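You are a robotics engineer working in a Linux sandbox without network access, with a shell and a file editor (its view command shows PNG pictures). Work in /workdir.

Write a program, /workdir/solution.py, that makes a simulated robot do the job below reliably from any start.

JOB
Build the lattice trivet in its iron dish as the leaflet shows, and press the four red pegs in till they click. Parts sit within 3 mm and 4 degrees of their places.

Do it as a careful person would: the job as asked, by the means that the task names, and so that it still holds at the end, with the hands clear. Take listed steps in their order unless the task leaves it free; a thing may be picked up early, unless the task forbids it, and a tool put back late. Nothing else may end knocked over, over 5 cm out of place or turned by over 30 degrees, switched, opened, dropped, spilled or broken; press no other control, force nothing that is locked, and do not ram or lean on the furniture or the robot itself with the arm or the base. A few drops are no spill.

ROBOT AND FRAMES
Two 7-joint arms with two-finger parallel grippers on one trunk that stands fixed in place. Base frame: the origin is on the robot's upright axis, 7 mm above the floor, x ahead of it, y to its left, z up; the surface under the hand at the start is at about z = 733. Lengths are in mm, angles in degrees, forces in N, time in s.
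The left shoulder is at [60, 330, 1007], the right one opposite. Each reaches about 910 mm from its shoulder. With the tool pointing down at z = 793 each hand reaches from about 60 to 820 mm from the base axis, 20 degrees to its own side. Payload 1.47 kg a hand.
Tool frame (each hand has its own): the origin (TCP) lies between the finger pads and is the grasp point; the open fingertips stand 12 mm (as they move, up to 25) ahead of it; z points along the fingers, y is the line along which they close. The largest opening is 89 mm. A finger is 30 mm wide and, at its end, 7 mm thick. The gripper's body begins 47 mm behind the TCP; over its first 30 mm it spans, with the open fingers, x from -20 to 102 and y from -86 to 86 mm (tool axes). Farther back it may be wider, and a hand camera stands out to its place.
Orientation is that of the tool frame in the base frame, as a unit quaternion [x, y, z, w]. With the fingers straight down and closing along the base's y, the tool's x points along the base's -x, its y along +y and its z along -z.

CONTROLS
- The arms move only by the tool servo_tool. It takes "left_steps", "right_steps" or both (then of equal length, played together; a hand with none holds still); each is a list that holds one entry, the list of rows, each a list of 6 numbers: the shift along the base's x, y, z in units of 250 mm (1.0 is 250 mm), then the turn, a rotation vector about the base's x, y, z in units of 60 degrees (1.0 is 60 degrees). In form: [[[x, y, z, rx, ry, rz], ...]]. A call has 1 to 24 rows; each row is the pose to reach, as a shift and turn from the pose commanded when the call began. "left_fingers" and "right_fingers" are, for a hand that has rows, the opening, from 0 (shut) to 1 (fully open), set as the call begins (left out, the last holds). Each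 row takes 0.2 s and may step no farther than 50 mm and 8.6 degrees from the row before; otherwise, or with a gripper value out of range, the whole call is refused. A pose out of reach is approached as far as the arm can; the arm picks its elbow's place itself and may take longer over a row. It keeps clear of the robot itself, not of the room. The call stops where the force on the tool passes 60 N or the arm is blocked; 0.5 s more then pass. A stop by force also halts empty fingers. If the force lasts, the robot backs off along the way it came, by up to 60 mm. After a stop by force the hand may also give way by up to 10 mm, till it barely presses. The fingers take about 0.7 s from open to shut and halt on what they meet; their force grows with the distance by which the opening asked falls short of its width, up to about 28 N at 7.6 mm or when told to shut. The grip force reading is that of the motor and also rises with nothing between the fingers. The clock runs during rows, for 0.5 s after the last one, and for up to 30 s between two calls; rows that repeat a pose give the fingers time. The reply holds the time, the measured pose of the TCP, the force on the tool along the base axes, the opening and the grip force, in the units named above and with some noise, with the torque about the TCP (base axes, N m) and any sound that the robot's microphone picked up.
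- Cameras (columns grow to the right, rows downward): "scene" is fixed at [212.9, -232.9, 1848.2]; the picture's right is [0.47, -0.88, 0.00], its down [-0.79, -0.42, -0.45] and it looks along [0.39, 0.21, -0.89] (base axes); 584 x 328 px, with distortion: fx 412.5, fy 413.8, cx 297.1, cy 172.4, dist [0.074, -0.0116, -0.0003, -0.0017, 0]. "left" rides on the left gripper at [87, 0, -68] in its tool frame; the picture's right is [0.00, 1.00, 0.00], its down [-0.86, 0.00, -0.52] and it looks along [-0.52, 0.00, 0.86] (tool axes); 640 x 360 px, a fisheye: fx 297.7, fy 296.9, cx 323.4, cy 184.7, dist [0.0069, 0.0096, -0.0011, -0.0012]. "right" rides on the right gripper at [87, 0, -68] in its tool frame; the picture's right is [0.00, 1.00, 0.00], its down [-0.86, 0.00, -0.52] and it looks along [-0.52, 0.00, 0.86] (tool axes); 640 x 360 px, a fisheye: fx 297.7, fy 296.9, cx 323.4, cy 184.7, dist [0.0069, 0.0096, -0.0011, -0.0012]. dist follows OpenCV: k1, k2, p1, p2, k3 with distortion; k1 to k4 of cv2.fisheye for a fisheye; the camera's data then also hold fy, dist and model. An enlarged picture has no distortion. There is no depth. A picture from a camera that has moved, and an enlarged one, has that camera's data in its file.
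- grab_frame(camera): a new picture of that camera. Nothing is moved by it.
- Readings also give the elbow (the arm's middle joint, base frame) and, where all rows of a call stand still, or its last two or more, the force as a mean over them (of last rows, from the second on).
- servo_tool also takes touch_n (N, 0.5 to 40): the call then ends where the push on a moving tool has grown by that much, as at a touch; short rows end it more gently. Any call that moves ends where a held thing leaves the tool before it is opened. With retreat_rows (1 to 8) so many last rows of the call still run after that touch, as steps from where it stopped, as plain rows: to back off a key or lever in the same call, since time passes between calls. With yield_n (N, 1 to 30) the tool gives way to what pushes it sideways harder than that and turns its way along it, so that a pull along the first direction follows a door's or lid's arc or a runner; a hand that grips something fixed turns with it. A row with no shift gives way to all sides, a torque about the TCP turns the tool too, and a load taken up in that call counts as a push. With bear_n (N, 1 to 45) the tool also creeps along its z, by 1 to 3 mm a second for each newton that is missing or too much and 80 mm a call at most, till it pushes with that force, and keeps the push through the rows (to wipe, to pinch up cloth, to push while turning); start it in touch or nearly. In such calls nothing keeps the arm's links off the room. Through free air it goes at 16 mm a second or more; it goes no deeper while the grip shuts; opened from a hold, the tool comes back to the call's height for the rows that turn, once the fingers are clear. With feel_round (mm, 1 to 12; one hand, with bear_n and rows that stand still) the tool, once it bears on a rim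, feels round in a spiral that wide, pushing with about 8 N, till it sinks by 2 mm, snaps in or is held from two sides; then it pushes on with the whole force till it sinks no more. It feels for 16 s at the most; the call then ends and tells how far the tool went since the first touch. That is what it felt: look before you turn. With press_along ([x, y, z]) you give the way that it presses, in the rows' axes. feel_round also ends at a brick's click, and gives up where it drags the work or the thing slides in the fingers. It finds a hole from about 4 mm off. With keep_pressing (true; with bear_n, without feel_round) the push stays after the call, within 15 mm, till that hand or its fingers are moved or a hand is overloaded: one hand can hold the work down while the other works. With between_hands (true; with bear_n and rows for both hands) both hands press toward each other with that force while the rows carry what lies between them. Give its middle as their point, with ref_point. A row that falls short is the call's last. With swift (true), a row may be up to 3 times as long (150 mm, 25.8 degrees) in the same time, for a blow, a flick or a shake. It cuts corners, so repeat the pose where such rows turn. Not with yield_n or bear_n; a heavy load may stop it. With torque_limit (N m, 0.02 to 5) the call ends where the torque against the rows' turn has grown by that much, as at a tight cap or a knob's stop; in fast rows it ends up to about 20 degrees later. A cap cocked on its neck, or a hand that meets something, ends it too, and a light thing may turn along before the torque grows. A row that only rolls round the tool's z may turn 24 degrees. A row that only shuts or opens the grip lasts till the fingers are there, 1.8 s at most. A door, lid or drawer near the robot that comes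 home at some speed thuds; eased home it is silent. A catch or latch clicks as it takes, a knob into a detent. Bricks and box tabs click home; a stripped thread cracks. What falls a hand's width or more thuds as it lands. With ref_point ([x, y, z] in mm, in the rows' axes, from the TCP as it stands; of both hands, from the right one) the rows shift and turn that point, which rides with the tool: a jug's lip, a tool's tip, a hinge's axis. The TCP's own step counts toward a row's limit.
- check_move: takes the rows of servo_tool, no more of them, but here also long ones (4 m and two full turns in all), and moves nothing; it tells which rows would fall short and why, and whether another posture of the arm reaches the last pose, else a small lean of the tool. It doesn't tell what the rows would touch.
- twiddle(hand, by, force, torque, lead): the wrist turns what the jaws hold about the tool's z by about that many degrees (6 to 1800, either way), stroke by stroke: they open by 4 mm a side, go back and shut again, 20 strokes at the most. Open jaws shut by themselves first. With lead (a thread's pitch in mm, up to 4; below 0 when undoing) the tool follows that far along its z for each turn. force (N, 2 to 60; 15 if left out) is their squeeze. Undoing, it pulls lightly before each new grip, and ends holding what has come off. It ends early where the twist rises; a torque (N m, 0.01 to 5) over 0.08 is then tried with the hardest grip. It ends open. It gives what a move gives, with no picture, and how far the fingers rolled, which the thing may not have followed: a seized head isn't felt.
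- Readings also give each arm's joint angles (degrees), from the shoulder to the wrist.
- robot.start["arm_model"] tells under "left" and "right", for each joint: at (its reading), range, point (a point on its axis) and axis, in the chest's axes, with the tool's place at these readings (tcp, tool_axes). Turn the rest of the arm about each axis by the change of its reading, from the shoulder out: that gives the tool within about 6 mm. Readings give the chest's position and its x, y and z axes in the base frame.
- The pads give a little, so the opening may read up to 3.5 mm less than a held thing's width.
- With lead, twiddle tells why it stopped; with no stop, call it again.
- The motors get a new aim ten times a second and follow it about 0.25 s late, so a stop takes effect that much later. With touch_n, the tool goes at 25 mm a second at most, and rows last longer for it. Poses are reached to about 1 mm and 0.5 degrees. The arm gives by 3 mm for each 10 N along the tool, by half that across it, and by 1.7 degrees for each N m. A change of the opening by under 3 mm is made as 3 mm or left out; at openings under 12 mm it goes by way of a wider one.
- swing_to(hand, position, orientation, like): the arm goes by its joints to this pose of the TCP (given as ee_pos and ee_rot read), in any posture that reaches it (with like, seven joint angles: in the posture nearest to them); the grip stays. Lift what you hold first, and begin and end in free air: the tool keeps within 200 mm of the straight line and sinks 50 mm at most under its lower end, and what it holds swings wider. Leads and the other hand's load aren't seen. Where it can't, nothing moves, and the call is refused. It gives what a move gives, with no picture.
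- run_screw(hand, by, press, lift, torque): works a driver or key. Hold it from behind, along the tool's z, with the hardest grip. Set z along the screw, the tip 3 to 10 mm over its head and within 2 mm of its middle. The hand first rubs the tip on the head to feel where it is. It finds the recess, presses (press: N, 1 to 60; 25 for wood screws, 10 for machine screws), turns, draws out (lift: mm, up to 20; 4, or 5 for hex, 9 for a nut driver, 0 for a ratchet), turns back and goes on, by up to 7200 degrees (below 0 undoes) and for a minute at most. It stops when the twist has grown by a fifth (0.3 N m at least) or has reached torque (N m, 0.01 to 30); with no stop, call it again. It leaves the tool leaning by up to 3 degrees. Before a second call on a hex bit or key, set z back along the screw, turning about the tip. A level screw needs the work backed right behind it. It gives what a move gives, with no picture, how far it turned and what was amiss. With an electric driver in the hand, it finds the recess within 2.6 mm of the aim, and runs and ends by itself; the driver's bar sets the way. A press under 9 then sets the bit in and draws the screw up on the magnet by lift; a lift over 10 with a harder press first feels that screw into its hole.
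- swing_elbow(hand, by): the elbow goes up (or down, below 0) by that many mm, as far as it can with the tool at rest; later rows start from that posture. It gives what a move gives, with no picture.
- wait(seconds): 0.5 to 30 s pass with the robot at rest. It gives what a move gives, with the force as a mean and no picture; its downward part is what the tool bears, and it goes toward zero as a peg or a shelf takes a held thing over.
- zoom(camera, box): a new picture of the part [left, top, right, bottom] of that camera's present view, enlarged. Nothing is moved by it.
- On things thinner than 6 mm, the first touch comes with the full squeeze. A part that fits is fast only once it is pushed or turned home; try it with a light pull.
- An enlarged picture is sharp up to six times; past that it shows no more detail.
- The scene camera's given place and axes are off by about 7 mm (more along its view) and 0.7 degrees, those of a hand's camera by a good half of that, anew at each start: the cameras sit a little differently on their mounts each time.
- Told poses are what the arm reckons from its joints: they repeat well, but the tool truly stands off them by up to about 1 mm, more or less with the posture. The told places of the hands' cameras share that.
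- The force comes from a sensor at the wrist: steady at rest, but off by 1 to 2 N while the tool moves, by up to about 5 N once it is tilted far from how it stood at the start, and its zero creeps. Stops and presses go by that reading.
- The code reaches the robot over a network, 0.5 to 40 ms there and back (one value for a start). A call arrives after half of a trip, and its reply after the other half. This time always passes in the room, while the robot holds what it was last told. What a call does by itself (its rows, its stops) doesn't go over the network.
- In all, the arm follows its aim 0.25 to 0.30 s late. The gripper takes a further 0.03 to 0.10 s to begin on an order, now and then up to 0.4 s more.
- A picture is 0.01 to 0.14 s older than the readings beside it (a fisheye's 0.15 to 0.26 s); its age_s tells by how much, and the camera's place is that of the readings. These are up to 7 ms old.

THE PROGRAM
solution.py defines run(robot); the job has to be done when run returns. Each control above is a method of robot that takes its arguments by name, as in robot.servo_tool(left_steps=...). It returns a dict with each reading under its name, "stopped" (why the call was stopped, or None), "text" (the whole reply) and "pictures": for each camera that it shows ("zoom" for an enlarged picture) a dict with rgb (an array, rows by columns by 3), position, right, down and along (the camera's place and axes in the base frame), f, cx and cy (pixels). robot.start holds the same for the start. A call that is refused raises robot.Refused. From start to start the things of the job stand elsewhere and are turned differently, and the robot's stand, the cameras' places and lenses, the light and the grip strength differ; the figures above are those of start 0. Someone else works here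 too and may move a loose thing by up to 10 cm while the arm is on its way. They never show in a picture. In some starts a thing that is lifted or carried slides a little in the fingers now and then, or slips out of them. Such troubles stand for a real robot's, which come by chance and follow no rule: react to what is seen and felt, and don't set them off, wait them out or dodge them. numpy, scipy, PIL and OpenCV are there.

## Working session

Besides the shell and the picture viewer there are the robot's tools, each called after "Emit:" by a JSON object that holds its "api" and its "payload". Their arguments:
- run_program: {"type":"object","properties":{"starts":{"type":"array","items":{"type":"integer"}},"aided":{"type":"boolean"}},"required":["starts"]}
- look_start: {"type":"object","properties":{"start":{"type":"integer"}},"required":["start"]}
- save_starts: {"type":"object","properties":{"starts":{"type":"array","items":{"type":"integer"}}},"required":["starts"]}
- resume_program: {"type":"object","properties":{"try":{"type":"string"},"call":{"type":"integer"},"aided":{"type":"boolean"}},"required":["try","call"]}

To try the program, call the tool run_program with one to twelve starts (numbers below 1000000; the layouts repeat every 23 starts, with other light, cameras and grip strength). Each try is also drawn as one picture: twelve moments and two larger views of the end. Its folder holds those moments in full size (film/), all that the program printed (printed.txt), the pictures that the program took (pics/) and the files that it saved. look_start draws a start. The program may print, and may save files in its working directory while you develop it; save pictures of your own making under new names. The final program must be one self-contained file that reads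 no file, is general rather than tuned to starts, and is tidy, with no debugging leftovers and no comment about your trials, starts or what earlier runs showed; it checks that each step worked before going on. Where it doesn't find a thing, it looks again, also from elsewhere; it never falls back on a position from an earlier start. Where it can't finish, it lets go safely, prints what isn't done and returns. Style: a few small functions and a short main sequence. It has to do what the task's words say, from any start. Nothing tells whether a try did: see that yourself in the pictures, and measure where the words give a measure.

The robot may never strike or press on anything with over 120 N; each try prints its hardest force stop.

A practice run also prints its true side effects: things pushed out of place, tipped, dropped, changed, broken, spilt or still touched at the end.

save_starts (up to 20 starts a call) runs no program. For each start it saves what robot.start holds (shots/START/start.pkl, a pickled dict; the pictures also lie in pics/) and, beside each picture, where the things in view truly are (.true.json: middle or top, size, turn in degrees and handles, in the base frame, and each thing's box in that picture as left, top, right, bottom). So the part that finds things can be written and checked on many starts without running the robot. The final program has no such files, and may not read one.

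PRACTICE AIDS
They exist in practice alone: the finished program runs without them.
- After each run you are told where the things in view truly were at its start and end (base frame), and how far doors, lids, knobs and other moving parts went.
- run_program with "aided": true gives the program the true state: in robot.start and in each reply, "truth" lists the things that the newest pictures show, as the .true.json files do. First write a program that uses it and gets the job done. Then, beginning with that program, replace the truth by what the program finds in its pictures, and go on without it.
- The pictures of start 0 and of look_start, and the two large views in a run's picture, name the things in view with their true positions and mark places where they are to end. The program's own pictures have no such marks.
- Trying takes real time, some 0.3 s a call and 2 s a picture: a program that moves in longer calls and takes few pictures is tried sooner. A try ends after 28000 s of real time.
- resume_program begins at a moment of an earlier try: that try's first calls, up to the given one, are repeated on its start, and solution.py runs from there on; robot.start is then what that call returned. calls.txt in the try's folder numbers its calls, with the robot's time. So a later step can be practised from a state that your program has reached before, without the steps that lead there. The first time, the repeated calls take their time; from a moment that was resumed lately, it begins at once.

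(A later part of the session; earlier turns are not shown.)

Emit:
{"api": "run_program", "payload": {"starts": [35,36,37,38,39,40,207]}}

```text
start 35: the program ran to its end; ended at 1012 s after 553 calls; force stops 0; side effects: none; picture: runs/055_start35/film.png
truly, at the start (base frame, mm): short maple slat middle [417.0, 204.0, 747.0], turned 124.0 degrees; long maple slat middle [629.0, 271.0, 747.0], turned -82.0 degrees; short maple slat middle [569.0, 237.0, 747.0], turned -81.0 degrees; short walnut slat middle [613.0, -323.0, 747.0], turned -105.0 degrees; long walnut slat middle [524.0, -360.0, 747.0], turned -67.0 degrees; long walnut slat middle [790.0, -346.0, 747.0], turned 98.0 degrees; short walnut slat middle [710.0, -330.0, 747.0], turned 115.0 degrees; red peg middle [742.0, 368.0, 752.0], turned -10.0 degrees; red peg middle [789.0, 246.0, 752.0], turned 18.0 degrees; red peg middle [814.0, 220.0, 752.0], turned 111.0 degrees; red peg middle [481.0, 11.0, 752.0], turned 26.0 degrees; trivet dish middle [696.0, -58.0, 746.0], turned -82.0 degrees; setting wheel middle [516.0, 442.0, 743.0], turned -82.0 degrees; peg block middle [718.0, 237.0, 748.0], turned 98.0 degrees
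truly, at the end (base frame, mm): short maple slat middle [645.0, -65.0, 754.0], turned 97.0 degrees; long maple slat middle [696.0, -58.0, 754.0], turned -83.0 degrees; short maple slat middle [748.0, -51.0, 754.0], turned 97.0 degrees; short walnut slat middle [687.0, 13.0, 754.0], turned -173.0 degrees; long walnut slat middle [699.0, -82.0, 754.0], turned 7.0 degrees; long walnut slat middle [693.0, -34.0, 754.0], turned -173.0 degrees; short walnut slat middle [706.0, -130.0, 754.0], turned -172.0 degrees; red peg middle [635.0, 6.0, 762.0], turned -42.0 degrees; red peg middle [757.0, -123.0, 762.0], turned -117.0 degrees; red peg middle [738.0, 20.0, 762.0], turned 152.0 degrees; red peg middle [654.0, -137.0, 762.0], turned -109.0 degrees; thumb nut middle [506.0, 498.0, 744.0], turned -82.0 degrees; thumb nut middle [499.0, 554.0, 744.0], turned -82.0 degrees; setting wheel middle [516.0, 442.0, 743.0], turned -82.0 degrees; thumb nut middle [492.0, 610.0, 744.0], turned -82.0 degrees; burr spindle middle [565.0, 578.0, 803.0], turned -82.0 degrees
Setback: the short walnut slat is no longer where it was.
Done: the lattice is built and all four pegs have clicked.

start 36: the program ran to its end; ended at 973 s after 541 calls; force stops 0; side effects: none; picture: runs/055_start36/film.png
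truly, at the start (base frame, mm): short maple slat middle [445.0, 187.0, 758.0], turned -92.0 degrees; long maple slat middle [673.0, 77.0, 758.0], turned -100.0 degrees; short maple slat middle [604.0, 131.0, 758.0], turned -104.0 degrees; short walnut slat middle [530.0, -524.0, 758.0], turned -122.0 degrees; long walnut slat middle [370.0, -258.0, 758.0], turned 73.0 degrees; long walnut slat middle [725.0, -518.0, 758.0], turned -76.0 degrees; short walnut slat middle [636.0, -484.0, 758.0], turned -96.0 degrees; red peg middle [431.0, -3.0, 763.0], turned 29.0 degrees; red peg middle [541.0, 241.0, 763.0], turned -167.0 degrees; red peg middle [873.0, 11.0, 763.0], turned 67.0 degrees; red peg middle [447.0, -169.0, 763.0], turned 166.0 degrees; setting wheel middle [613.0, 319.0, 753.0], turned -98.0 degrees; trivet dish middle [652.0, -212.0, 757.0], turned -98.0 degrees; mill crank middle [680.0, 326.0, 765.0], turned -98.0 degrees; thumb nut middle [619.0, 375.0, 755.0], turned -98.0 degrees; peg block middle [752.0, 67.0, 759.0], turned -98.0 degrees
truly, at the end (base frame, mm): short maple slat middle [600.0, -205.0, 765.0], turned -98.0 degrees; long maple slat middle [652.0, -213.0, 765.0], turned -98.0 degrees; short maple slat middle [703.0, -220.0, 765.0], turned -98.0 degrees; short walnut slat middle [662.0, -141.0, 765.0], turned 172.0 degrees; long walnut slat middle [655.0, -189.0, 765.0], turned 172.0 degrees; long walnut slat middle [648.0, -236.0, 765.0], turned 172.0 degrees; short walnut slat middle [642.0, -284.0, 765.0], turned -8.0 degrees; red peg middle [611.0, -133.0, 772.0], turned 7.0 degrees; red peg middle [694.0, -291.0, 772.0], turned -109.0 degrees; red peg middle [714.0, -148.0, 772.0], turned 31.0 degrees; red peg middle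 [591.0, -276.0, 772.0], turned 52.0 degrees; thumb nut middle [634.0, 486.0, 755.0], turned -98.0 degrees; thumb nut middle [627.0, 431.0, 755.0], turned -98.0 degrees; thumb nut middle [642.0, 542.0, 755.0], turned -98.0 degrees; thumb nut middle [619.0, 375.0, 755.0], turned -98.0 degrees; setting wheel middle [613.0, 319.0, 753.0], turned -98.0 degrees
Setback: the long walnut slat is no longer where it was.
Done: the lattice is built and all four pegs have clicked.

start 37: the program ran to its end; ended at 1042 s after 556 calls; force stops 0; side effects: none; picture: runs/055_start37/film.png
truly, at the start (base frame, mm): short maple slat middle [559.0, 271.0, 758.0], turned -69.0 degrees; long maple slat middle [433.0, 133.0, 758.0], turned 111.0 degrees; short maple slat middle [622.0, 288.0, 758.0], turned -90.0 degrees; short walnut slat middle [764.0, -287.0, 758.0], turned -85.0 degrees; long walnut slat middle [603.0, -332.0, 758.0], turned -63.0 degrees; long walnut slat middle [852.0, -293.0, 758.0], turned -105.0 degrees; short walnut slat middle [687.0, -328.0, 758.0], turned -85.0 degrees; red peg middle [732.0, 340.0, 763.0], turned 152.0 degrees; red peg middle [479.0, 267.0, 763.0], turned 151.0 degrees; red peg middle [519.0, 111.0, 763.0], turned 105.0 degrees; red peg middle [748.0, 411.0, 763.0], turned -19.0 degrees; thumb nut middle [463.0, 637.0, 755.0], turned -80.0 degrees; thumb nut middle [454.0, 692.0, 755.0], turned -80.0 degrees; thumb nut middle [473.0, 582.0, 755.0], turned -80.0 degrees; burr spindle middle [537.0, 608.0, 814.0], turned -80.0 degrees; trivet dish middle [691.0, -24.0, 757.0], turned -80.0 degrees
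truly, at the end (base frame, mm): short maple slat middle [638.0, -34.0, 765.0], turned -80.0 degrees; long maple slat middle [690.0, -25.0, 765.0], turned 100.0 degrees; short maple slat middle [741.0, -16.0, 765.0], turned 100.0 degrees; short walnut slat middle [677.0, 46.0, 765.0], turned 10.0 degrees; long walnut slat middle [694.0, -49.0, 765.0], turned 9.0 degrees; long walnut slat middle [685.0, -1.0, 765.0], turned -171.0 degrees; short walnut slat middle [702.0, -96.0, 765.0], turned 10.0 degrees; red peg middle [728.0, 55.0, 772.0], turned -22.0 degrees; red peg middle [626.0, 37.0, 772.0], turned 146.0 degrees; red peg middle [651.0, -105.0, 772.0], turned 131.0 degrees; red peg middle [754.0, -87.0, 772.0], turned 116.0 degrees; thumb nut middle [482.0, 526.0, 755.0], turned -80.0 degrees; setting wheel middle [493.0, 471.0, 753.0], turned -80.0 degrees; thumb nut middle [473.0, 582.0, 755.0], turned -80.0 degrees; burr spindle middle [537.0, 608.0, 814.0], turned -80.0 degrees; thumb nut middle [463.0, 637.0, 755.0], turned -80.0 degrees
Setback: the long walnut slat is no longer where it was.
Done: the lattice is built and all four pegs have clicked.

start 38: the program ran to its end; ended at 863 s after 480 calls; force stops 0; side effects: none; picture: runs/055_start38/film.png
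truly, at the start (base frame, mm): short maple slat middle [411.0, 277.0, 758.0], turned 83.0 degrees; long maple slat middle [620.0, 244.0, 758.0], turned -86.0 degrees; short maple slat middle [529.0, 230.0, 758.0], turned -87.0 degrees; short walnut slat middle [817.0, -312.0, 758.0], turned -78.0 degrees; long walnut slat middle [591.0, -387.0, 758.0], turned -84.0 degrees; long walnut slat middle [361.0, -189.0, 758.0], turned -71.0 degrees; short walnut slat middle [693.0, -321.0, 758.0], turned 48.0 degrees; red peg middle [780.0, 264.0, 763.0], turned -21.0 degrees; red peg middle [661.0, 370.0, 763.0], turned -178.0 degrees; red peg middle [467.0, 73.0, 763.0], turned 92.0 degrees; red peg middle [451.0, -83.0, 763.0], turned -43.0 degrees; trivet dish middle [657.0, -61.0, 757.0], turned -87.0 degrees; peg block middle [701.0, 232.0, 759.0], turned -87.0 degrees; setting wheel middle [516.0, 452.0, 753.0], turned -87.0 degrees; mill crank middle [581.0, 473.0, 764.0], turned -87.0 degrees
truly, at the end (base frame, mm): short maple slat middle [604.0, -65.0, 765.0], turned 93.0 degrees; long maple slat middle [656.0, -63.0, 765.0], turned -87.0 degrees; short maple slat middle [708.0, -60.0, 765.0], turned -87.0 degrees; short walnut slat middle [652.0, 9.0, 765.0], turned 3.0 degrees; long walnut slat middle [655.0, -39.0, 765.0], turned -177.0 degrees; long walnut slat middle [657.0, -87.0, 765.0], turned -177.0 degrees; short walnut slat middle [659.0, -135.0, 765.0], turned 3.0 degrees; red peg middle [704.0, 12.0, 772.0], turned -68.0 degrees; red peg middle [711.0, -132.0, 772.0], turned 121.0 degrees; red peg middle [600.0, 7.0, 772.0], turned -118.0 degrees; red peg middle [607.0, -137.0, 772.0], turned 107.0 degrees; thumb nut middle [511.0, 509.0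, 754.0], turned -87.0 degrees; thumb nut middle [508.0, 565.0, 754.0], turned -87.0 degrees; setting wheel middle [516.0, 452.0, 753.0], turned -87.0 degrees; thumb nut middle [505.0, 621.0, 754.0], turned -87.0 degrees; burr spindle middle [575.0, 583.0, 813.0], turned -87.0 degrees
Done: the lattice is built and all four pegs have clicked.

start 39: the program ran to its end; ended at 1029 s after 570 calls; force stops 0; side effects: none; picture: runs/055_start39/film.png
truly, at the start (base frame, mm): short maple slat middle [542.0, 158.0, 758.0], turned 150.0 degrees; long maple slat middle [829.0, 200.0, 758.0], turned 100.0 degrees; short maple slat middle [547.0, -98.0, 758.0], turned -55.0 degrees; short walnut slat middle [506.0, -287.0, 758.0], turned 50.0 degrees; long walnut slat middle [521.0, -457.0, 758.0], turned 4.0 degrees; long walnut slat middle [836.0, -359.0, 758.0], turned 103.0 degrees; short walnut slat middle [728.0, -409.0, 758.0], turned 83.0 degrees; red peg middle [908.0, 246.0, 763.0], turned -116.0 degrees; red peg middle [655.0, 137.0, 763.0], turned -155.0 degrees; red peg middle [643.0, 222.0, 763.0], turned 170.0 degrees; red peg middle [723.0, 262.0, 763.0], turned 85.0 degrees; thumb nut middle [565.0, 644.0, 755.0], turned -86.0 degrees; thumb nut middle [569.0, 588.0, 755.0], turned -86.0 degrees; burr spindle middle [640.0, 552.0, 814.0], turned -86.0 degrees; thumb nut middle [573.0, 532.0, 755.0], turned -86.0 degrees; ring burr middle [633.0, 634.0, 762.0], turned -86.0 degrees
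truly, at the end (base frame, mm): short maple slat middle [686.0, -94.0, 765.0], turned -86.0 degrees; long maple slat middle [738.0, -91.0, 765.0], turned -86.0 degrees; short maple slat middle [790.0, -86.0, 765.0], turned -86.0 degrees; short walnut slat middle [743.0, -162.0, 765.0], turned 5.0 degrees; long walnut slat middle [739.0, -115.0, 765.0], turned 4.0 degrees; long walnut slat middle [736.0, -67.0, 765.0], turned -176.0 degrees; short walnut slat middle [732.0, -19.0, 765.0], turned -176.0 degrees; red peg middle [784.0, -14.0, 772.0], turned 25.0 degrees; red peg middle [680.0, -22.0, 772.0], turned -111.0 degrees; red peg middle [795.0, -158.0, 772.0], turned -90.0 degrees; red peg middle [691.0, -166.0, 772.0], turned 25.0 degrees; thumb nut middle [573.0, 532.0, 755.0], turned -86.0 degrees; thumb nut middle [578.0, 476.0, 755.0], turned -86.0 degrees; thumb nut middle [569.0, 588.0, 755.0], turned -86.0 degrees; setting wheel middle [584.0, 420.0, 753.0], turned -86.0 degrees; thumb nut middle [565.0, 644.0, 755.0], turned -86.0 degrees
Setback: the short walnut slat is no longer where it was.
Done: the lattice is built and all four pegs have clicked.

start 40: the program ran to its end; ended at 852 s after 477 calls; force stops 0; side effects: none; picture: runs/055_start40/film.png
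truly, at the start (base frame, mm): short maple slat middle [430.0, 132.0, 746.0], turned -114.0 degrees; long maple slat middle [606.0, 241.0, 746.0], turned -79.0 degrees; short maple slat middle [519.0, 253.0, 746.0], turned -82.0 degrees; short walnut slat middle [624.0, -295.0, 746.0], turned 151.0 degrees; long walnut slat middle [396.0, -367.0, 746.0], turned 133.0 degrees; long walnut slat middle [644.0, -394.0, 746.0], turned 11.0 degrees; short walnut slat middle [439.0, -122.0, 746.0], turned -93.0 degrees; red peg middle [847.0, 278.0, 751.0], turned 98.0 degrees; red peg middle [786.0, 317.0, 751.0], turned 130.0 degrees; red peg middle [730.0, 222.0, 751.0], turned 134.0 degrees; red peg middle [711.0, 151.0, 751.0], turned 152.0 degrees; thumb nut middle [492.0, 638.0, 743.0], turned -89.0 degrees; thumb nut middle [493.0, 582.0, 743.0], turned -89.0 degrees; thumb nut middle [491.0, 694.0, 743.0], turned -89.0 degrees; burr spindle middle [560.0, 598.0, 802.0], turned -89.0 degrees; thumb nut middle [494.0, 526.0, 743.0], turned -89.0 degrees
truly, at the end (base frame, mm): short maple slat middle [567.0, -50.0, 753.0], turned -89.0 degrees; long maple slat middle [619.0, -50.0, 753.0], turned -89.0 degrees; short maple slat middle [671.0, -49.0, 753.0], turned -89.0 degrees; short walnut slat middle [621.0, -122.0, 753.0], turned -179.0 degrees; long walnut slat middle [619.0, -26.0, 753.0], turned 1.0 degrees; long walnut slat middle [619.0, -74.0, 753.0], turned 1.0 degrees; short walnut slat middle [618.0, 23.0, 753.0], turned 1.0 degrees; red peg middle [673.0, -120.0, 760.0], turned 173.0 degrees; red peg middle [566.0, 22.0, 760.0], turned -129.0 degrees; red peg middle [569.0, -122.0, 760.0], turned -57.0 degrees; red peg middle [670.0, 24.0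, 760.0], turned 119.0 degrees; thumb nut middle [494.0, 526.0, 743.0], turned -89.0 degrees; setting wheel middle [497.0, 469.0, 741.0], turned -89.0 degrees; thumb nut middle [493.0, 582.0, 743.0], turned -89.0 degrees; burr spindle middle [560.0, 598.0, 802.0], turned -89.0 degrees; mill crank middle [563.0, 487.0, 753.0], turned -89.0 degrees
Done: the lattice is built and all four pegs have clicked.

start 207: the program ran to its end; ended at 1179 s after 665 calls; force stops 0; side effects: none; picture: runs/055_start207/film.png
truly, at the start (base frame, mm): short maple slat middle [532.0, 251.0, 743.0], turned -74.0 degrees; long maple slat middle [633.0, 277.0, 743.0], turned -85.0 degrees; short maple slat middle [431.0, 119.0, 743.0], turned -106.0 degrees; short walnut slat middle [641.0, -288.0, 743.0], turned -68.0 degrees; long walnut slat middle [450.0, -263.0, 743.0], turned -50.0 degrees; long walnut slat middle [714.0, -324.0, 743.0], turned -82.0 degrees; short walnut slat middle [890.0, -340.0, 743.0], turned 117.0 degrees; red peg middle [574.0, 303.0, 747.0], turned -122.0 degrees; red peg middle [759.0, 404.0, 747.0], turned 171.0 degrees; red peg middle [781.0, 337.0, 747.0], turned -30.0 degrees; red peg middle [403.0, -16.0, 747.0], turned 129.0 degrees; peg block middle [700.0, 269.0, 751.0], turned -85.0 degrees; trivet dish middle [667.0, -25.0, 741.0], turned -85.0 degrees; setting wheel middle [507.0, 483.0, 738.0], turned -85.0 degrees; mill crank middle [571.0, 506.0, 749.0], turned -85.0 degrees
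truly, at the end (base frame, mm): short maple slat middle [717.0, -25.0, 750.0], turned 95.0 degrees; long maple slat middle [665.0, -29.0, 750.0], turned -85.0 degrees; short maple slat middle [614.0, -34.0, 750.0], turned -85.0 degrees; short walnut slat middle [672.0, -101.0, 750.0], turned 5.0 degrees; long walnut slat middle [667.0, -53.0, 750.0], turned 5.0 degrees; long walnut slat middle [663.0, -5.0, 750.0], turned -175.0 degrees; short walnut slat middle [659.0, 42.0, 750.0], turned 5.0 degrees; red peg middle [620.0, -105.0, 757.0], turned 53.0 degrees; red peg middle [723.0, -96.0, 757.0], turned -59.0 degrees; red peg middle [710.0, 47.0, 757.0], turned -54.0 degrees; red peg middle [607.0, 38.0, 757.0], turned -46.0 degrees; thumb nut middle [499.0, 539.0, 739.0], turned -85.0 degrees; setting wheel middle [507.0, 483.0, 738.0], turned -85.0 degrees; thumb nut middle [494.0, 595.0, 739.0], turned -85.0 degrees; burr spindle middle [561.0, 616.0, 798.0], turned -85.0 degrees; mill crank middle [571.0, 506.0, 749.0], turned -85.0 degrees
Setback: the short maple slat is no longer where it was.
Setback: the short maple slat slipped out of the right hand.
Done: the lattice is built and all four pegs have clicked.
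```

```bash
cd /workdir && ls runs/055_start207 runs/055_start207/film | head -60; cat runs/055_start207/printed.txt; ls runs/055_start207/pics | tail -8; cat dev/sb.sh; ls dev src
```

```text
runs/055_start207:
calls.txt
film
film.png
pics
printed.txt
solution.py

runs/055_start207/film:
00_0s.png
01_36s.png
02_59s.png
03_121s.png
04_203s.png
05_255s.png
06_378s.png
07_491s.png
08_676s.png
09_939s.png
10_1042s.png
11_1179s.png
Setback: the short maple slat is no longer where it was.
Setback: the short maple slat slipped out of the right hand.
Done: the lattice is built and all four pegs have clicked.
678_zoom.json
678_zoom.png
688_zoom.json
688_zoom.png
690_zoom.json
690_zoom.png
704_zoom.json
704_zoom.png
cd /workdir; for d in "$@"; do echo -n "== $d: "; grep -E "FORCED|TROUBLE|^Done|^Not done|Error" $d/log.txt | cut -c1-100 | sed 's/TROUBLE //; s/ t[0-9]*\]/]/; s/FORCED DROP/DROP/; s/no hand can bring a red peg to its place/noplan/; s/the .* slipped out of the .* hand/slip/' | tr '\n' '|'; echo; done
dev:
ba.py
debug.py
drop.py
drop_pegs.py
drop_slats.py
ed.py
far_drop.py
ik0.py
ins.py
kin.py
last.sh
lint.py
m1.py
main_survey.py
mk.py
off.py
old
par.sh
presses.py
res.py
res_t.py
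sb.sh
slip.py
slip_pegs.py
slip_slats.py
src_backup_031
src_backup_040
src_backup_047
src_backup_049
src_backup_054
t_c.py
t_cal.py
t_ch.py
t_d.py
t_dr.py
t_edge.py
t_f.py
t_fall.py
t_far.py
t_far2.py
t_fe.py
t_h.py
t_mar.py
t_mem.py
t_mem2.py
t_o.py
t_one.py
t_p.py
t_peg.py
t_peg1.py
t_peg2.py
t_pv.py
t_r.py
t_rand.py
t_rv.py
t_s.py
t_skew.py
t_st.py
t_tip.py
t_wall.py
t_wall2.py
t_wall3.py
t_x.py
t_y.py
two.sh
v_1416.png
v_edge.png
v_y.png
x0.py
x1.py
x2.py
x3.py
x4.py
x5.py
x6.py
x7.py

src:
10_geometry.py
20_arm.py
30_camera.py
32_shapes.py
34_fit.py
40_motion.py
50_survey.py
52_find.py
54_bench.py
60_plan.py
70_handle.py
90_main.py
```

View /workdir/runs/055_start207/film.png

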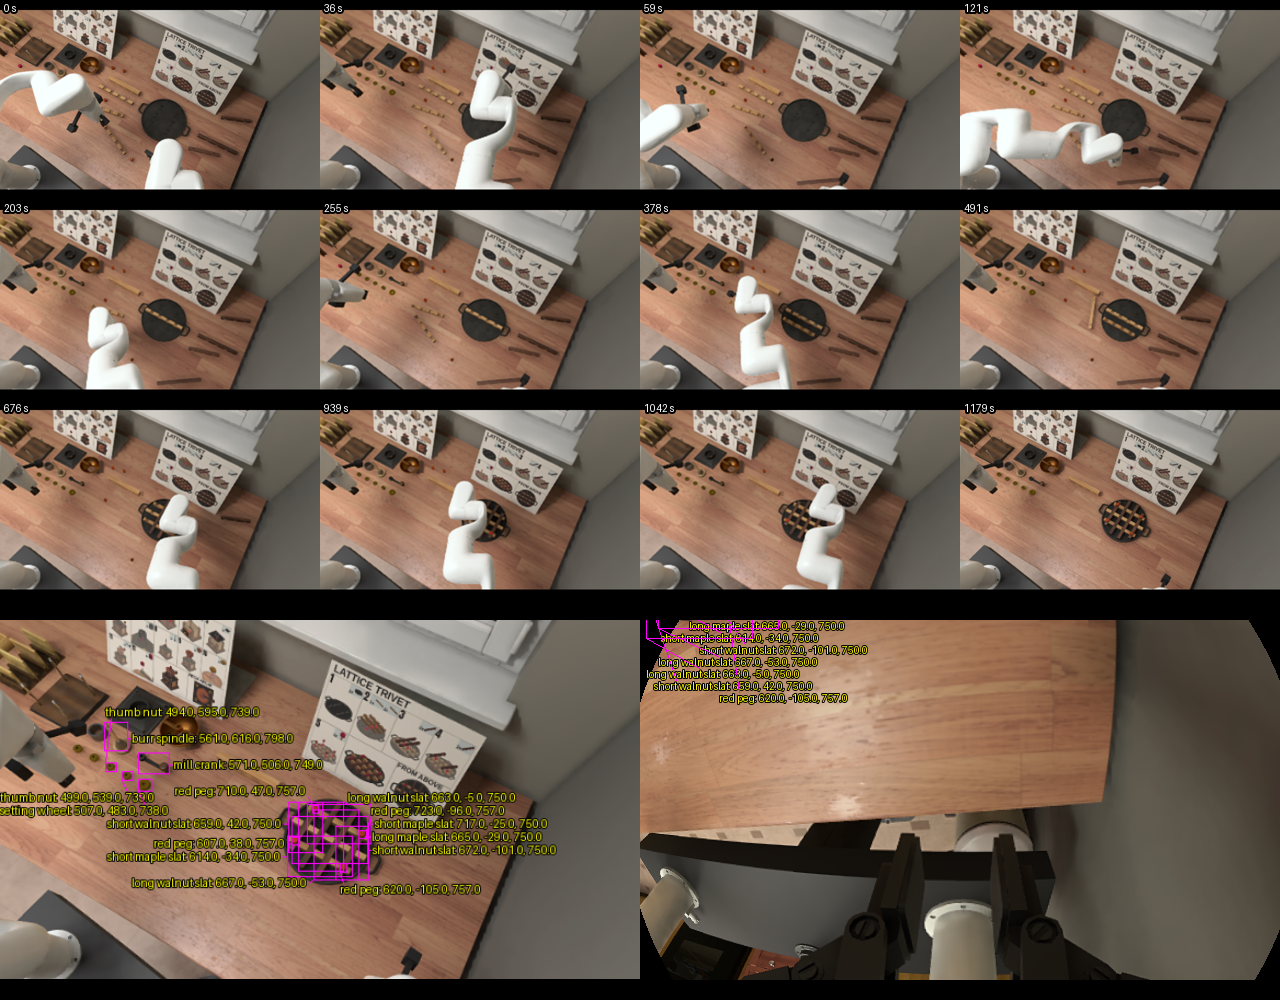

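```bash
cd /workdir && cat src/32_shapes.py src/90_main.py
```

```text
# ---------------------------------------------------------------- the parts of the kit

SLAT_WIDTH, SLAT_HEIGHT, HOLE_RADIUS = 16.0, 20.0, 3.4
MAPLE_ROWS = (-52.0, 0.0, 52.0)
WALNUT_ROWS = (-72.0, -24.0, 24.0, 72.0)
DISH_FLOOR, DISH_RIM = 7.0, 13.0
LATTICE_TOP = DISH_FLOOR + SLAT_HEIGHT
HEAD_RADIUS, HEAD_HEIGHT, STEM_RADIUS, STEM_LENGTH = 9.0, 11.0, 3.0, 18.5


def chain(points, longest=22.0):
    """Short edges (edge, end, xyz) along a polyline."""
    runs = [np.linspace(a, b, int(norm(np.subtract(b, a)) // longest) + 2) for a, b in zip(points[:-1], points[1:])]
    return np.concatenate([np.stack([run[:-1], run[1:]], 1) for run in runs])


def circle(radius, z, count, x=0.0):
    """Edges tangent to a level circle."""
    half = 0.5 * np.pi * radius / count
    return np.array([apply(shift(x, 0, z) @ turn, [(radius, -half, 0), (radius, half, 0)])
                     for turn in rot('z', np.arange(count) * 360 / count)])


def prism(profile, half_width):
    """Edges of a closed (x, z) outline drawn out along y."""
    faces = [chain([(x, y, z) for x, z in profile + profile[:1]]) for y in (-half_width, half_width)]
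    return np.concatenate(faces + [chain([(x, -half_width, z), (x, half_width, z)]) for x, z in profile])


def fill(bounds, step=4.0):
    """Points that fill a box."""
    axes = [np.linspace(low, high, int((high - low) / step) + 2) for low, high in bounds.T]
    return np.stack(np.meshgrid(*axes), -1).reshape(-1, 3)


class Shape:
    """A rigid thing: the edges that show in pictures, the boxes that make up its body, and the ways it can lie."""
    view_angle = 35

    def __init__(self, name, lines, boxes, rests=(np.eye(4),)):
        self.name, self.lines, self.boxes, self.rests = name, lines, boxes, rests
        self.points = np.vstack([fill(bounds) for bounds in boxes])

    def edges(self, eye):
        return self.lines

    def distance(self, points):
        return np.min([box_distance(bounds, points) for bounds in self.boxes], 0)


class Slat(Shape):
    """Origin in the middle, x along it and z up as built: maple has its notches up, walnut down."""

    def __init__(self, name, length, holes=False):
        notches, up = (WALNUT_ROWS, 10) if 'maple' in name else (MAPLE_ROWS, -10)
        self.length, self.notches, end = length, notches, length / 2
        cuts = [(x + dx, z) for x in notches for dx, z in ((-9.3, up), (-8.4, 0), (8.4, 0), (9.3, up))]
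        lines = [prism([(end, up), (end, -up), (-end, -up), (-end, up)] + cuts, SLAT_WIDTH / 2)]
        self.holes = (notches[0], notches[-1]) if holes else ()
        lines += [circle(HOLE_RADIUS, z, 4, x) for x in self.holes for z in (0, -up)]
        teeth = np.reshape([-end] + [x for x, z in cuts if z] + [end], (-1, 2))
        boxes = [box(end, SLAT_WIDTH / 2, (0, -up))] + [box(x, SLAT_WIDTH / 2, SLAT_HEIGHT / 2) for x in teeth]
        rests = [shift(z=(SLAT_WIDTH if roll % 180 else SLAT_HEIGHT) / 2) @ rot('x', roll)
                 for roll in (0, 90, 180, 270)]
        super().__init__(name, np.concatenate(lines), boxes, rests)
        self.balls = np.array([(x, 0, 0, 16) for x in np.linspace(8 - end, end - 8, 7)])
        self.top = SLAT_HEIGHT / 2

    def notched_at(self, x):
        return any(abs(x - notch) < 10 for notch in self.notches)

    def distance(self, points):
        in_holes = [HOLE_RADIUS - norm(points[..., :2] - [x, 0]) for x in self.holes]
        return np.max([super().distance(points), *in_holes], 0)


class Peg(Shape):
    """Origin under the head, z from the tip toward the head."""
    view_angle = 16

    def __init__(self):
        bevel = HEAD_HEIGHT - 1
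        lines = [circle(HEAD_RADIUS, z, 14) for z in (0, bevel)] + [circle(1.8, -STEM_LENGTH, 5)]
        super().__init__('red peg', np.concatenate(lines), [box(8, 8, (0, HEAD_HEIGHT)), box(3, 3, (-STEM_LENGTH, 0))])
        self.rounds = ((HEAD_RADIUS, 0, bevel), (STEM_RADIUS, 2 - STEM_LENGTH, 0))
        self.balls = np.array([(0, 0, 0, 16.0)])
        self.top = HEAD_HEIGHT
        lying = shift(-HEAD_HEIGHT / 2, 0, HEAD_RADIUS) @ rot('y', 90)
        self.rests = [shift(z=HEAD_HEIGHT) @ rot('x', 180), lying, lying @ rot('z', 180), shift(z=STEM_LENGTH)]

    def edges(self, eye):
        sides = [chain(apply(rot('z', heading(eye) + side), [(radius, 0, low), (radius, 0, high)]), 6)
                 for radius, low, high in self.rounds for side in (-90, 90)]
        return np.concatenate([self.lines] + sides)

    def distance(self, points):
        out, z = norm(points[..., :2]), points[..., 2]
        return np.min([np.max([out - radius, low - z, z - high], 0) for radius, low, high in self.rounds], 0)


class Dish(Shape):
    """Origin under the middle, x through the handles."""

    def __init__(self):
        lines = [circle(120.1, DISH_RIM, 40), circle(113.2, DISH_RIM, 40), circle(112.9, DISH_FLOOR, 40)]
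        for x, y, side in itertools.product((-48, 48), MAPLE_ROWS, (-1, 1)):
            lug = [(-6, 10), (6, 10), (6, 13), (-6, 13), (-6, 10)]
            lines.append(chain([(x + dx, y + side * dy, 12) for dx, dy in lug]))
        handle = [((122, 32.7), (139, 29.3)), ((122, 24.8), (136, 22)),
                  ((141.5, 0), (141.5, 13)), ((150, 0), (150, 13))]
        for edge, mirror in itertools.product(handle, itertools.product((-1, 1), (-1, 1), (1,))):
            lines.append(chain([(x, y, 12) for x, y in edge], 7) * mirror)
        super().__init__('dish', np.concatenate(lines), [box(80, 80, (0, DISH_FLOOR))])
        rim = [circle(radius, DISH_RIM, 180)[:, 0] for radius in (113, 120)]
        handles = [fill(box((side * 120, side * 152), 33, (16, 17))) for side in (-1, 1)]
        floor = [circle(radius, DISH_FLOOR, radius)[:, 0] for radius in range(4, 113, 6)]
        self.points = np.vstack([self.lines.reshape(-1, 3)] + rim + handles + floor)


LONG_MAPLE, SHORT_MAPLE = Slat('long maple slat', 221), Slat('short maple slat', 187, holes=True)
LONG_WALNUT, SHORT_WALNUT = Slat('long walnut slat', 212), Slat('short walnut slat', 154, holes=True)
PEG, DISH = Peg(), Dish()
BLOCK = Shape('peg block', prism([(100, 11), (100, -11), (-100, -11), (-100, 11)], 18), [box(100, 18, 11)],
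              [shift(z=11), shift(z=18) @ rot('x', 90)])

# The leaflet's steps in their order: each part and its place in the dish.
LEAFLET = (
    [(shape, shift(0, y, DISH_FLOOR + 10)) for shape, y in ((LONG_MAPLE, 0), (SHORT_MAPLE, 52), (SHORT_MAPLE, -52))]
    + [(shape, shift(x, 0, DISH_FLOOR + 10) @ rot('z', 90))
       for shape, x in ((LONG_WALNUT, -24), (LONG_WALNUT, 24), (SHORT_WALNUT, -72), (SHORT_WALNUT, 72))]
    + [(PEG, shift(x, y, LATTICE_TOP)) for y in (52, -52) for x in (-72, 72)])


@dataclass(eq=False)
class Thing:
    """A shape at a pose; match (0 to 1) is how well pictures bear its edges out, and merit also counts the edges."""
    shape: Shape
    pose: np.ndarray
    match: float = 0.0
    merit: float = 0.0

    @property
    def position(self):
        return self.pose[:3, 3]

    def points(self):
        return apply(self.pose, self.shape.points)

    def distance(self, points):
        return self.shape.distance(apply(inv(self.pose), points))

    def cuts_into(self, others):
        return any((other.distance(self.points()) < -2).mean() > 0.03 for other in others)

    def gap(self, other):
        return cKDTree(self.points()).query(other.points(), distance_upper_bound=10)[0].min()


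# ---------------------------------------------------------------- the job

PATIENCE = 5


def free_hands(arms):
    """Brings both hands clear of the work and of each other, with nothing in them."""
    for arm in sorted(arms, key=lambda arm: bool(arm.held)):
        with suppress(Trouble):
            arm.rise(2)
        if norm(arm.pose[:3, 3] - arm.other.pose[:3, 3]) < 90:
            arm.move(arm.aim @ shift(z=-HOVER), step=10)
        elif arm.pose[2, 3] < arm.bench.z + 90:
            arm.rise(HOVER)
        if arm.held:
            set_down(arm)
        arm.park()


def build(arms, bench):
    """Does the leaflet's steps that are still to do, in their order."""
    for step in range(len(LEAFLET)):
        if step not in bench.built:
            put_in_place(fetch(arms, bench, step), step)
        if step not in bench.pressed:
            press_home(arms, bench, step)


def run(robot):
    bench = Bench()
    arms = left, right = Arm(robot, 'left', bench), Arm(robot, 'right', bench)
    left.other, right.other = right, left
    setbacks, mishaps = [], (Trouble, robot.Refused, ValueError, IndexError, cv2.error)
    while len(bench.pressed) < len(LEAFLET) and setbacks.count(len(bench.pressed)) < PATIENCE:
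        try:
            if setbacks:
                free_hands(arms)
            survey(arms, bench, offset=(0, 0, 60, -40)[len(setbacks) % 4])
            build(arms, bench)
        except mishaps as trouble:
            print(f'Setback: {trouble}.')
            setbacks.append(len(bench.pressed))
    with suppress(*mishaps):
        free_hands(arms)
    undone = [shape.name for step, (shape, _) in enumerate(LEAFLET) if step not in bench.pressed]
    print(f'Not done: {", ".join(undone)}.' if undone else 'Done: the lattice is built and all four pegs have clicked.')
```

```bash
cd /workdir && cat src/70_handle.py; tail -5 runs/055_start207/calls.txt | cut -c1-200; cat resume.sh; cat build.sh
```

```text
# ---------------------------------------------------------------- handling the parts

IN_HAND = (2, 0.7, 1.4, 0.3, 3, 0.3)
IN_OTHER_HAND = (1, 1, 1, 1, 1.5, 1)
PRESS_FORCES = (13, 22, 28, 33, 38, 42, 45, 45, 45)


def look_at_part(arm, part):
    """The part as it lies under the hovering hand."""
    view = arm.look(part.position, part.shape.view_angle)
    head = apply(part.pose, [0, 0, HEAD_HEIGHT / 2])
    if part.shape is PEG and head[2] < arm.bench.z + HEAD_RADIUS + 1.5:
        seen = peg_at(np.r_[head[:2], arm.bench.z], [view])
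    else:
        seen = fit([part], [view], ON_BENCH, blockers=arm.bench.things(without=part))
    if seen.match < LEAST_MATCH:
        raise Trouble(f'the {part.shape.name} is no longer where it was')
    return seen


def close_on(arm, shape, grip):
    arm.set_fingers(0)
    if not -4 < arm.opening - grip.width < 2.5:
        arm.set_fingers(max(arm.opening, grip.width) + PLAY)
        raise Trouble(f'the {arm.name} hand got no proper hold of the {shape.name}')
    arm.held, arm.grip = Thing(shape, inv(grip.pose)), grip


def release(arm):
    arm.held = None
    arm.set_fingers(arm.grip.opening)


def take_easiest(choices, plan):
    """Picks up the part, with the arm, for which plan finds the easiest reach; returns that arm if there is one."""
    reach, part = min(((plan(arm, part), part) for arm, part in choices), key=lambda c: c[0], default=(Reach(), None))
    return take(reach.arm, part, reach, plan) if reach else None


def take(arm, part, reach, plan):
    """Picks a part up after a last look from just above it, and plans anew if it lies otherwise than thought."""
    arm.other.park()
    arm.set_fingers(LOOK_OPENING)
    for _ in range(3):
        arm.travel(shift(z=HOVER) @ reach.tool)
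        seen = look_at_part(arm, part)
        arm.bench.loose[arm.bench.loose.index(part)] = seen
        tool = seen.pose @ inv(part.pose) @ reach.tool
        if abs(part.pose[2, 2]) > 0.9 and part.shape is PEG:
            tool = shift(*seen.position - part.position) @ reach.tool
        if norm(seen.position - part.position) < 4 and norm(twist_to(tool, reach.tool)) < 10:
            break
        part, reach = seen, plan(arm, seen)
        if not reach:
            raise Trouble(f'the {part.shape.name} cannot be reached any more')
    arm.set_fingers(reach.grip.opening)
    arm.move(shift(z=30) @ tool, touch_n=4)
    if arm.move(tool, touch_n=4) and arm.pose[2, 3] > tool[2, 3] + 3:
        raise Trouble(f'the fingers met something above the {part.shape.name}')
    arm.bench.lifted = part.shape
    close_on(arm, part.shape, reach.grip)
    arm.bench.loose.remove(seen)
    arm.rise(HOVER)
    return arm


def look_at_load(holder, onlooker, doubt):
    """Finds out how a held part sits between the fingers; a slat that is not where expected may have swivelled."""
    shape, pads, fits = holder.held.shape, shift(z=fingertip(holder.opening) - 8), []
    view = onlooker.look(holder.load().position, shape.view_angle)
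    hand = [] if onlooker is holder else [Thing(Shape('hand', None, hand_boxes(holder.grip.width)), holder.pose)]
    for swivel in [0] if shape is PEG else both_ways(0, 7, 14, 21):
        pose = holder.pose @ pads @ rot('y', swivel) @ inv(pads) @ holder.held.pose
        fits.append(fit([Thing(shape, pose)], [view], doubt, holder.pose, hand))
        if fits[-1].match > 0.5:
            break
    seen = max(fits, key=lambda thing: thing.match)
    return seen if seen.match > 0.3 else holder.load()


def look_in_hand(arm):
    arm.held = Thing(arm.held.shape, inv(arm.pose) @ look_at_load(arm, arm, IN_HAND).pose)


def hand_over(giver, puts):
    """Passes the held part to the other hand, which takes it so that it can make one of the puts."""
    taker = giver.other
    look_in_hand(giver)
    meeting = plan_meeting(giver, puts)
    if not meeting:
        raise Trouble(f'the hands find no way to pass the {giver.held.shape.name}')
    giver.travel(meeting.tool)
    look_in_hand(giver)
    part, grip = giver.load(), meeting.grip
    taker.set_fingers(LOOK_OPENING)
    taker.travel(part.pose @ grip.pose @ shift(z=-HOVER))
    part = look_at_load(giver, taker, IN_OTHER_HAND)
    taker.set_fingers(grip.opening)
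    if taker.move(part.pose @ grip.pose, touch_n=4):
        raise Trouble('the hands touched while passing a part')
    close_on(taker, part.shape, grip)
    release(giver)
    giver.move(giver.aim @ shift(z=-HOVER), step=10)
    giver.park()
    return taker


def look_at_dish(arm):
    """Finds the dish anew from just above it; returns the frame of the lattice in it."""
    bench, blockers = arm.bench, [arm.load()] if arm.held else []
    view = arm.look((bench.dish.position + apply(arm.pose, [0, 0, 90])) / 2)
    dish = fit([bench.dish] + bench.lattice(), [view], (2, 2, 0.7, 0.15, 0.15, 0.7), blockers=blockers)
    if dish.match < 0.3:
        raise Trouble('the dish is no longer where it was')
    bench.dish = Thing(DISH, shift(*dish.position[:2], bench.z) @ rot('z', heading(dish.pose[:3, 0])))
    if not bench.built:
        return dish.pose
    parts = bench.lattice(dish.pose)
    first = fit(parts, [view], (1, 0.3, 0.05, 0.02, 0.02, 0.2), dish.pose, blockers)
    return first.pose @ inv(parts[0].pose) @ dish.pose


def push_in(arm, low_enough):
    """Pushes ever harder till a click is heard or the tool is low enough; seats what has clicked, and eases off."""
    start = arm.pose
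    for force in PRESS_FORCES:
        arm.bear(force, None if arm.held else start)
        if arm.bench.click_heard or arm.pose[2, 3] < low_enough:
            break
        if arm.reply['stopped']:
            arm.move(shift(z=arm.pose[2, 3] - start[2, 3]) @ start)
    if arm.bench.click_heard:
        arm.bear(20)
    elif arm.push()[2] > 15:
        arm.bear(min(int(arm.push()[2]) // 2, 25))
    arm.bear(2)


def settle_slat(arm, z):
    """Lets a slat that has touched down find its notches; tells whether the tool got near to height z."""
    if arm.pose[2, 3] > z + 1.5:
        arm.press(arm.aim, 4, feel_round=3)
    return arm.pose[2, 3] < z + 6.5


def settle_peg(arm, z):
    """If a peg has touched down in its hole, pushes it deep enough to stand by itself; tells whether it got there."""
    arm.bear(6)
    if arm.pose[2, 3] > z + STEM_LENGTH - 2.3:
        return False
    deep = max(z + 8, arm.pose[2, 3] - 5.3)
    push_in(arm, deep)
    return arm.pose[2, 3] < deep + 1


def lower_into(arm, place):
    """Lowers the held part until it sits; where it lands on an edge, looks again and tries a little to each side."""
    settle = settle_peg if arm.held.shape is PEG else settle_slat
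    for nudge in [np.zeros(3)] * 2 + list(2.3 * rot('z', [0, 180, 60, 240, 120, 300])[:, :3, 0]):
        look_in_hand(arm)
        seat = look_at_dish(arm) @ place @ inv(arm.held.pose)
        seat = shift(*apply(rot('z', heading(seat[:3, 0])), nudge)) @ seat
        arm.move(shift(z=26) @ seat, touch_n=4)
        arm.move(shift(z=-4) @ seat, step=2, touch_n=4)
        if settle(arm, seat[2, 3]):
            return
        arm.rise(seat[2, 3] + HOVER - arm.aim[2, 3])
    raise Trouble(f'the {arm.held.shape.name} does not go into its place')


def put_in_place(arm, step):
    """Carries the held part to the dish and lets it go in its place."""
    bench, (shape, place) = arm.bench, LEAFLET[step]
    reach = reach_to_put(arm, arm.grip, shape, bench.dish.pose @ place, bench.points())
    if not reach:
        raise Trouble(f'the place of the {shape.name} is out of reach')
    arm.travel(shift(z=HOVER) @ reach.tool)
    lower_into(arm, inv(bench.dish.pose) @ shift(z=-3) @ reach.tool @ inv(arm.grip.pose))
    release(arm)
    arm.rise(HOVER)
    bench.built.add(step)


def set_down(arm):
    """Lays the held part on a free spot, or else on whatever is under it."""
    reach = plan_setting_down(arm)
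    if reach:
        arm.travel(shift(z=HOVER) @ reach.tool)
        arm.bench.loose.append(Thing(arm.held.shape, shift(z=-3) @ reach.tool @ inv(arm.grip.pose)))
    arm.move(shift(z=arm.bench.z - arm.load().points()[:, 2].min() - 2) @ arm.aim, step=3, touch_n=3)
    release(arm)
    arm.rise(HOVER)


def press_home(arms, bench, step):
    """Presses a part down with the shut fingers: a slat must then lie at its height, and a peg must have clicked."""
    shape, place = LEAFLET[step]
    reach = min(plan_pressing(arm, Thing(shape, bench.dish.pose @ place)) for arm in arms)
    if not reach:
        raise Trouble(f'no hand can press on the {shape.name}')
    arm, on_top = reach.arm, inv(bench.dish.pose) @ shift(z=-3) @ reach.tool
    arm.other.park()
    arm.travel(shift(z=HOVER) @ reach.tool)
    arm.set_fingers(0)
    home = look_at_dish(arm) @ on_top
    arm.move(shift(z=30) @ home, touch_n=4)
    if arm.move(shift(z=-5) @ home, step=3, touch_n=3):
        push_in(arm, home[2, 3] - 3.5) if shape is PEG else arm.bear(10)
    proud = arm.pose[2, 3] - home[2, 3]
    arm.rise(HOVER)
    if not -3.5 < proud < (STEM_LENGTH - 3 if shape is PEG else 2.7):
        bench.built.remove(step)
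        raise Trouble(f'the {shape.name} is not in its place')
    if shape is PEG and not bench.click_heard:
        raise Trouble('a peg did not click')
    bench.click_heard, bench.lifted = False, None
    bench.pressed.add(step)


def draw_nearer(arms, part):
    """Draws a part that is too far away to be gripped across the bench toward the robot."""
    arm = min(arms, key=lambda arm: norm(part.position - arm.shoulder))
    hook, end = min(ways_to_draw(arm, part), key=lambda way: way[0], default=(Reach(), None))
    if not hook:
        raise Trouble(f'the {part.shape.name} is out of reach')
    arm.other.park()
    arm.set_fingers(0)
    arm.travel(shift(z=HOVER) @ hook.tool)
    arm.move(hook.tool, step=3, touch_n=3)
    arm.move(shift(z=arm.aim[2, 3] - end[2, 3]) @ end, touch_n=8)
    arm.rise(HOVER)


def fetch(arms, bench, step):
    """Gets the part for a step into a hand that can put it in its place; returns that arm."""
    shape, place = LEAFLET[step]
    for _ in range(3):
        goal, parts = bench.dish.pose @ place, [part for part in bench.loose if part.shape is shape]
        in_the_way = [part for part in parts if shape is not PEG and part.position[2] > bench.z + 13]
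        choices = list(itertools.product(arms, in_the_way or parts))
        if not choices:
            raise Trouble(f'no {shape.name} is to be seen')
        if arm := take_easiest(choices, lambda arm, part: plan_direct(arm, part, goal)):
            return arm
        puts = {arm: ways_to_put(arm, shape, goal) for arm in arms}
        if arm := take_easiest(choices, lambda arm, part: plan_giving(arm, part, puts[arm.other])):
            return hand_over(arm, puts[arm.other])
        if arm := take_easiest(choices, plan_taking):
            set_down(arm)
        else:
            draw_nearer(arms, parts[0])
            survey(arms, bench)
    raise Trouble(f'no hand can bring a {shape.name} to its place')


661 1172.8 s servo_tool
662 1174.5 s servo_tool
663 1175.2 s servo_tool
664 1177.9 s swing_to
665 1178.7 s servo_tool
cd /workdir; (echo -n "_R = "; cat runs/$1/state$2.txt; echo; cat dev/res_t.py) > dev/res.py; shift; shift; bash build.sh dev/res.py $@
cd /workdir; if [ "$1" = final ]; then python -c "import glob; open(\"solution.py\", \"w\").write(\"\".join(open(f).read() for f in sorted(glob.glob(\"src/*.py\"))).rstrip() + chr(10))"; else cat src/*.py dev/debug.py $@ > solution.py; fi; python -c "import solution"
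```

```bash
cd /workdir && cp solution.py dev/solution_final_055.py && cat > dev/measure_end.py <<'EOF'
import numpy as np
def run(robot):
    truth = robot.grab_frame(camera='scene')['truth']
    for t in (truth if isinstance(truth, list) else [truth]):
        s = str(t)
        if any(k in s for k in ('dish', 'slat', 'red peg')):
            print({k: v for k, v in t.items() if k not in ('box', 'size', 'handles')} if isinstance(truth, list) else s[:3000])
EOF
cp dev/measure_end.py solution.py
```

```text
(no output)
```

Emit:
{"api": "resume_program", "payload": {"try": "055_start207", "call": 665, "aided": true}}

```text
start 207: the program ran to its end; ended at 1179 s after 1 calls; force stops 0; side effects: none; picture: runs/056_start207/film.png
truly, at the start (base frame, mm): short maple slat middle [532.0, 251.0, 743.0], turned -74.0 degrees; long maple slat middle [633.0, 277.0, 743.0], turned -85.0 degrees; short maple slat middle [431.0, 119.0, 743.0], turned -106.0 degrees; short walnut slat middle [641.0, -288.0, 743.0], turned -68.0 degrees; long walnut slat middle [450.0, -263.0, 743.0], turned -50.0 degrees; long walnut slat middle [714.0, -324.0, 743.0], turned -82.0 degrees; short walnut slat middle [890.0, -340.0, 743.0], turned 117.0 degrees; red peg middle [574.0, 303.0, 747.0], turned -122.0 degrees; red peg middle [759.0, 404.0, 747.0], turned 171.0 degrees; red peg middle [781.0, 337.0, 747.0], turned -30.0 degrees; red peg middle [403.0, -16.0, 747.0], turned 129.0 degrees; peg block middle [700.0, 269.0, 751.0], turned -85.0 degrees; trivet dish middle [667.0, -25.0, 741.0], turned -85.0 degrees; setting wheel middle [507.0, 483.0, 738.0], turned -85.0 degrees; mill crank middle [571.0, 506.0, 749.0], turned -85.0 degrees
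truly, at the end (base frame, mm): short maple slat middle [717.0, -25.0, 750.0], turned 95.0 degrees; long maple slat middle [665.0, -29.0, 750.0], turned -85.0 degrees; short maple slat middle [614.0, -34.0, 750.0], turned -85.0 degrees; short walnut slat middle [672.0, -101.0, 750.0], turned 5.0 degrees; long walnut slat middle [667.0, -53.0, 750.0], turned 5.0 degrees; long walnut slat middle [663.0, -5.0, 750.0], turned -175.0 degrees; short walnut slat middle [659.0, 42.0, 750.0], turned 5.0 degrees; red peg middle [620.0, -105.0, 757.0], turned 53.0 degrees; red peg middle [723.0, -96.0, 757.0], turned -59.0 degrees; red peg middle [710.0, 47.0, 757.0], turned -54.0 degrees; red peg middle [607.0, 38.0, 757.0], turned -46.0 degrees; thumb nut middle [499.0, 539.0, 739.0], turned -85.0 degrees; setting wheel middle [507.0, 483.0, 738.0], turned -85.0 degrees; thumb nut middle [494.0, 595.0, 739.0], turned -85.0 degrees; burr spindle middle [561.0, 616.0, 798.0], turned -85.0 degrees; mill crank middle [571.0, 506.0, 749.0], turned -85.0 degrees
{'name': 'short maple slat', 'centre': [717.0, -25.0, 750.0], 'yaw': 95.0, 'tilt': 0, 'foot_top_z': [740.0, 760.0]}
{'name': 'long maple slat', 'centre': [665.0, -29.0, 750.0], 'yaw': -85.0, 'tilt': 0, 'foot_top_z': [740.0, 760.0]}
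{'name': 'short maple slat', 'centre': [614.0, -34.0, 750.0], 'yaw': -85.0, 'tilt': 0, 'foot_top_z': [740.0, 760.0]}
{'name': 'short walnut slat', 'centre': [672.0, -101.0, 750.0], 'yaw': 5.0, 'tilt': 0, 'foot_top_z': [740.0, 760.0]}
{'name': 'long walnut slat', 'centre': [667.0, -53.0, 750.0], 'yaw': 5.0, 'tilt': 0, 'foot_top_z': [740.0, 760.0]}
{'name': 'long walnut slat', 'centre': [663.0, -5.0, 750.0], 'yaw': -175.0, 'tilt': 0, 'foot_top_z': [740.0, 760.0]}
{'name': 'short walnut slat', 'centre': [659.0, 42.0, 750.0], 'yaw': 5.0, 'tilt': 0, 'foot_top_z': [740.0, 760.0]}
{'name': 'red peg', 'centre': [620.0, -105.0, 757.0], 'yaw': 53.0, 'tilt': 0, 'foot_top_z': [742.0, 772.0]}
{'name': 'red peg', 'centre': [723.0, -96.0, 757.0], 'yaw': -59.0, 'tilt': 0, 'foot_top_z': [742.0, 772.0]}
{'name': 'red peg', 'centre': [710.0, 47.0, 757.0], 'yaw': -54.0, 'tilt': 0, 'foot_top_z': [742.0, 772.0]}
{'name': 'red peg', 'centre': [607.0, 38.0, 757.0], 'yaw': -46.0, 'tilt': 0, 'foot_top_z': [742.0, 772.0]}
```

```bash
cd /workdir && cp dev/solution_final_055.py solution.py && md5sum solution.py; for d in runs/054_* runs/055_*; do echo $d $(tail -1 $d/calls.txt); done
```

```text
b024b37cd7ce0a0142b57a2f7b8e52c1  solution.py
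runs/054_start18 542 1091.3 s swing_to
runs/054_start19 461 873.2 s swing_to
runs/054_start20 474 933.8 s swing_to
runs/054_start21 545 1079.2 s servo_tool
runs/054_start22 478 949.7 s servo_tool
runs/055_start207 665 1178.7 s servo_tool
runs/055_start35 551 1011.9 s servo_tool
runs/055_start36 540 972.7 s swing_to
runs/055_start37 556 1041.8 s servo_tool
runs/055_start38 480 862.5 s swing_to
runs/055_start39 569 1029.2 s swing_to
runs/055_start40 477 852.3 s swing_to
```

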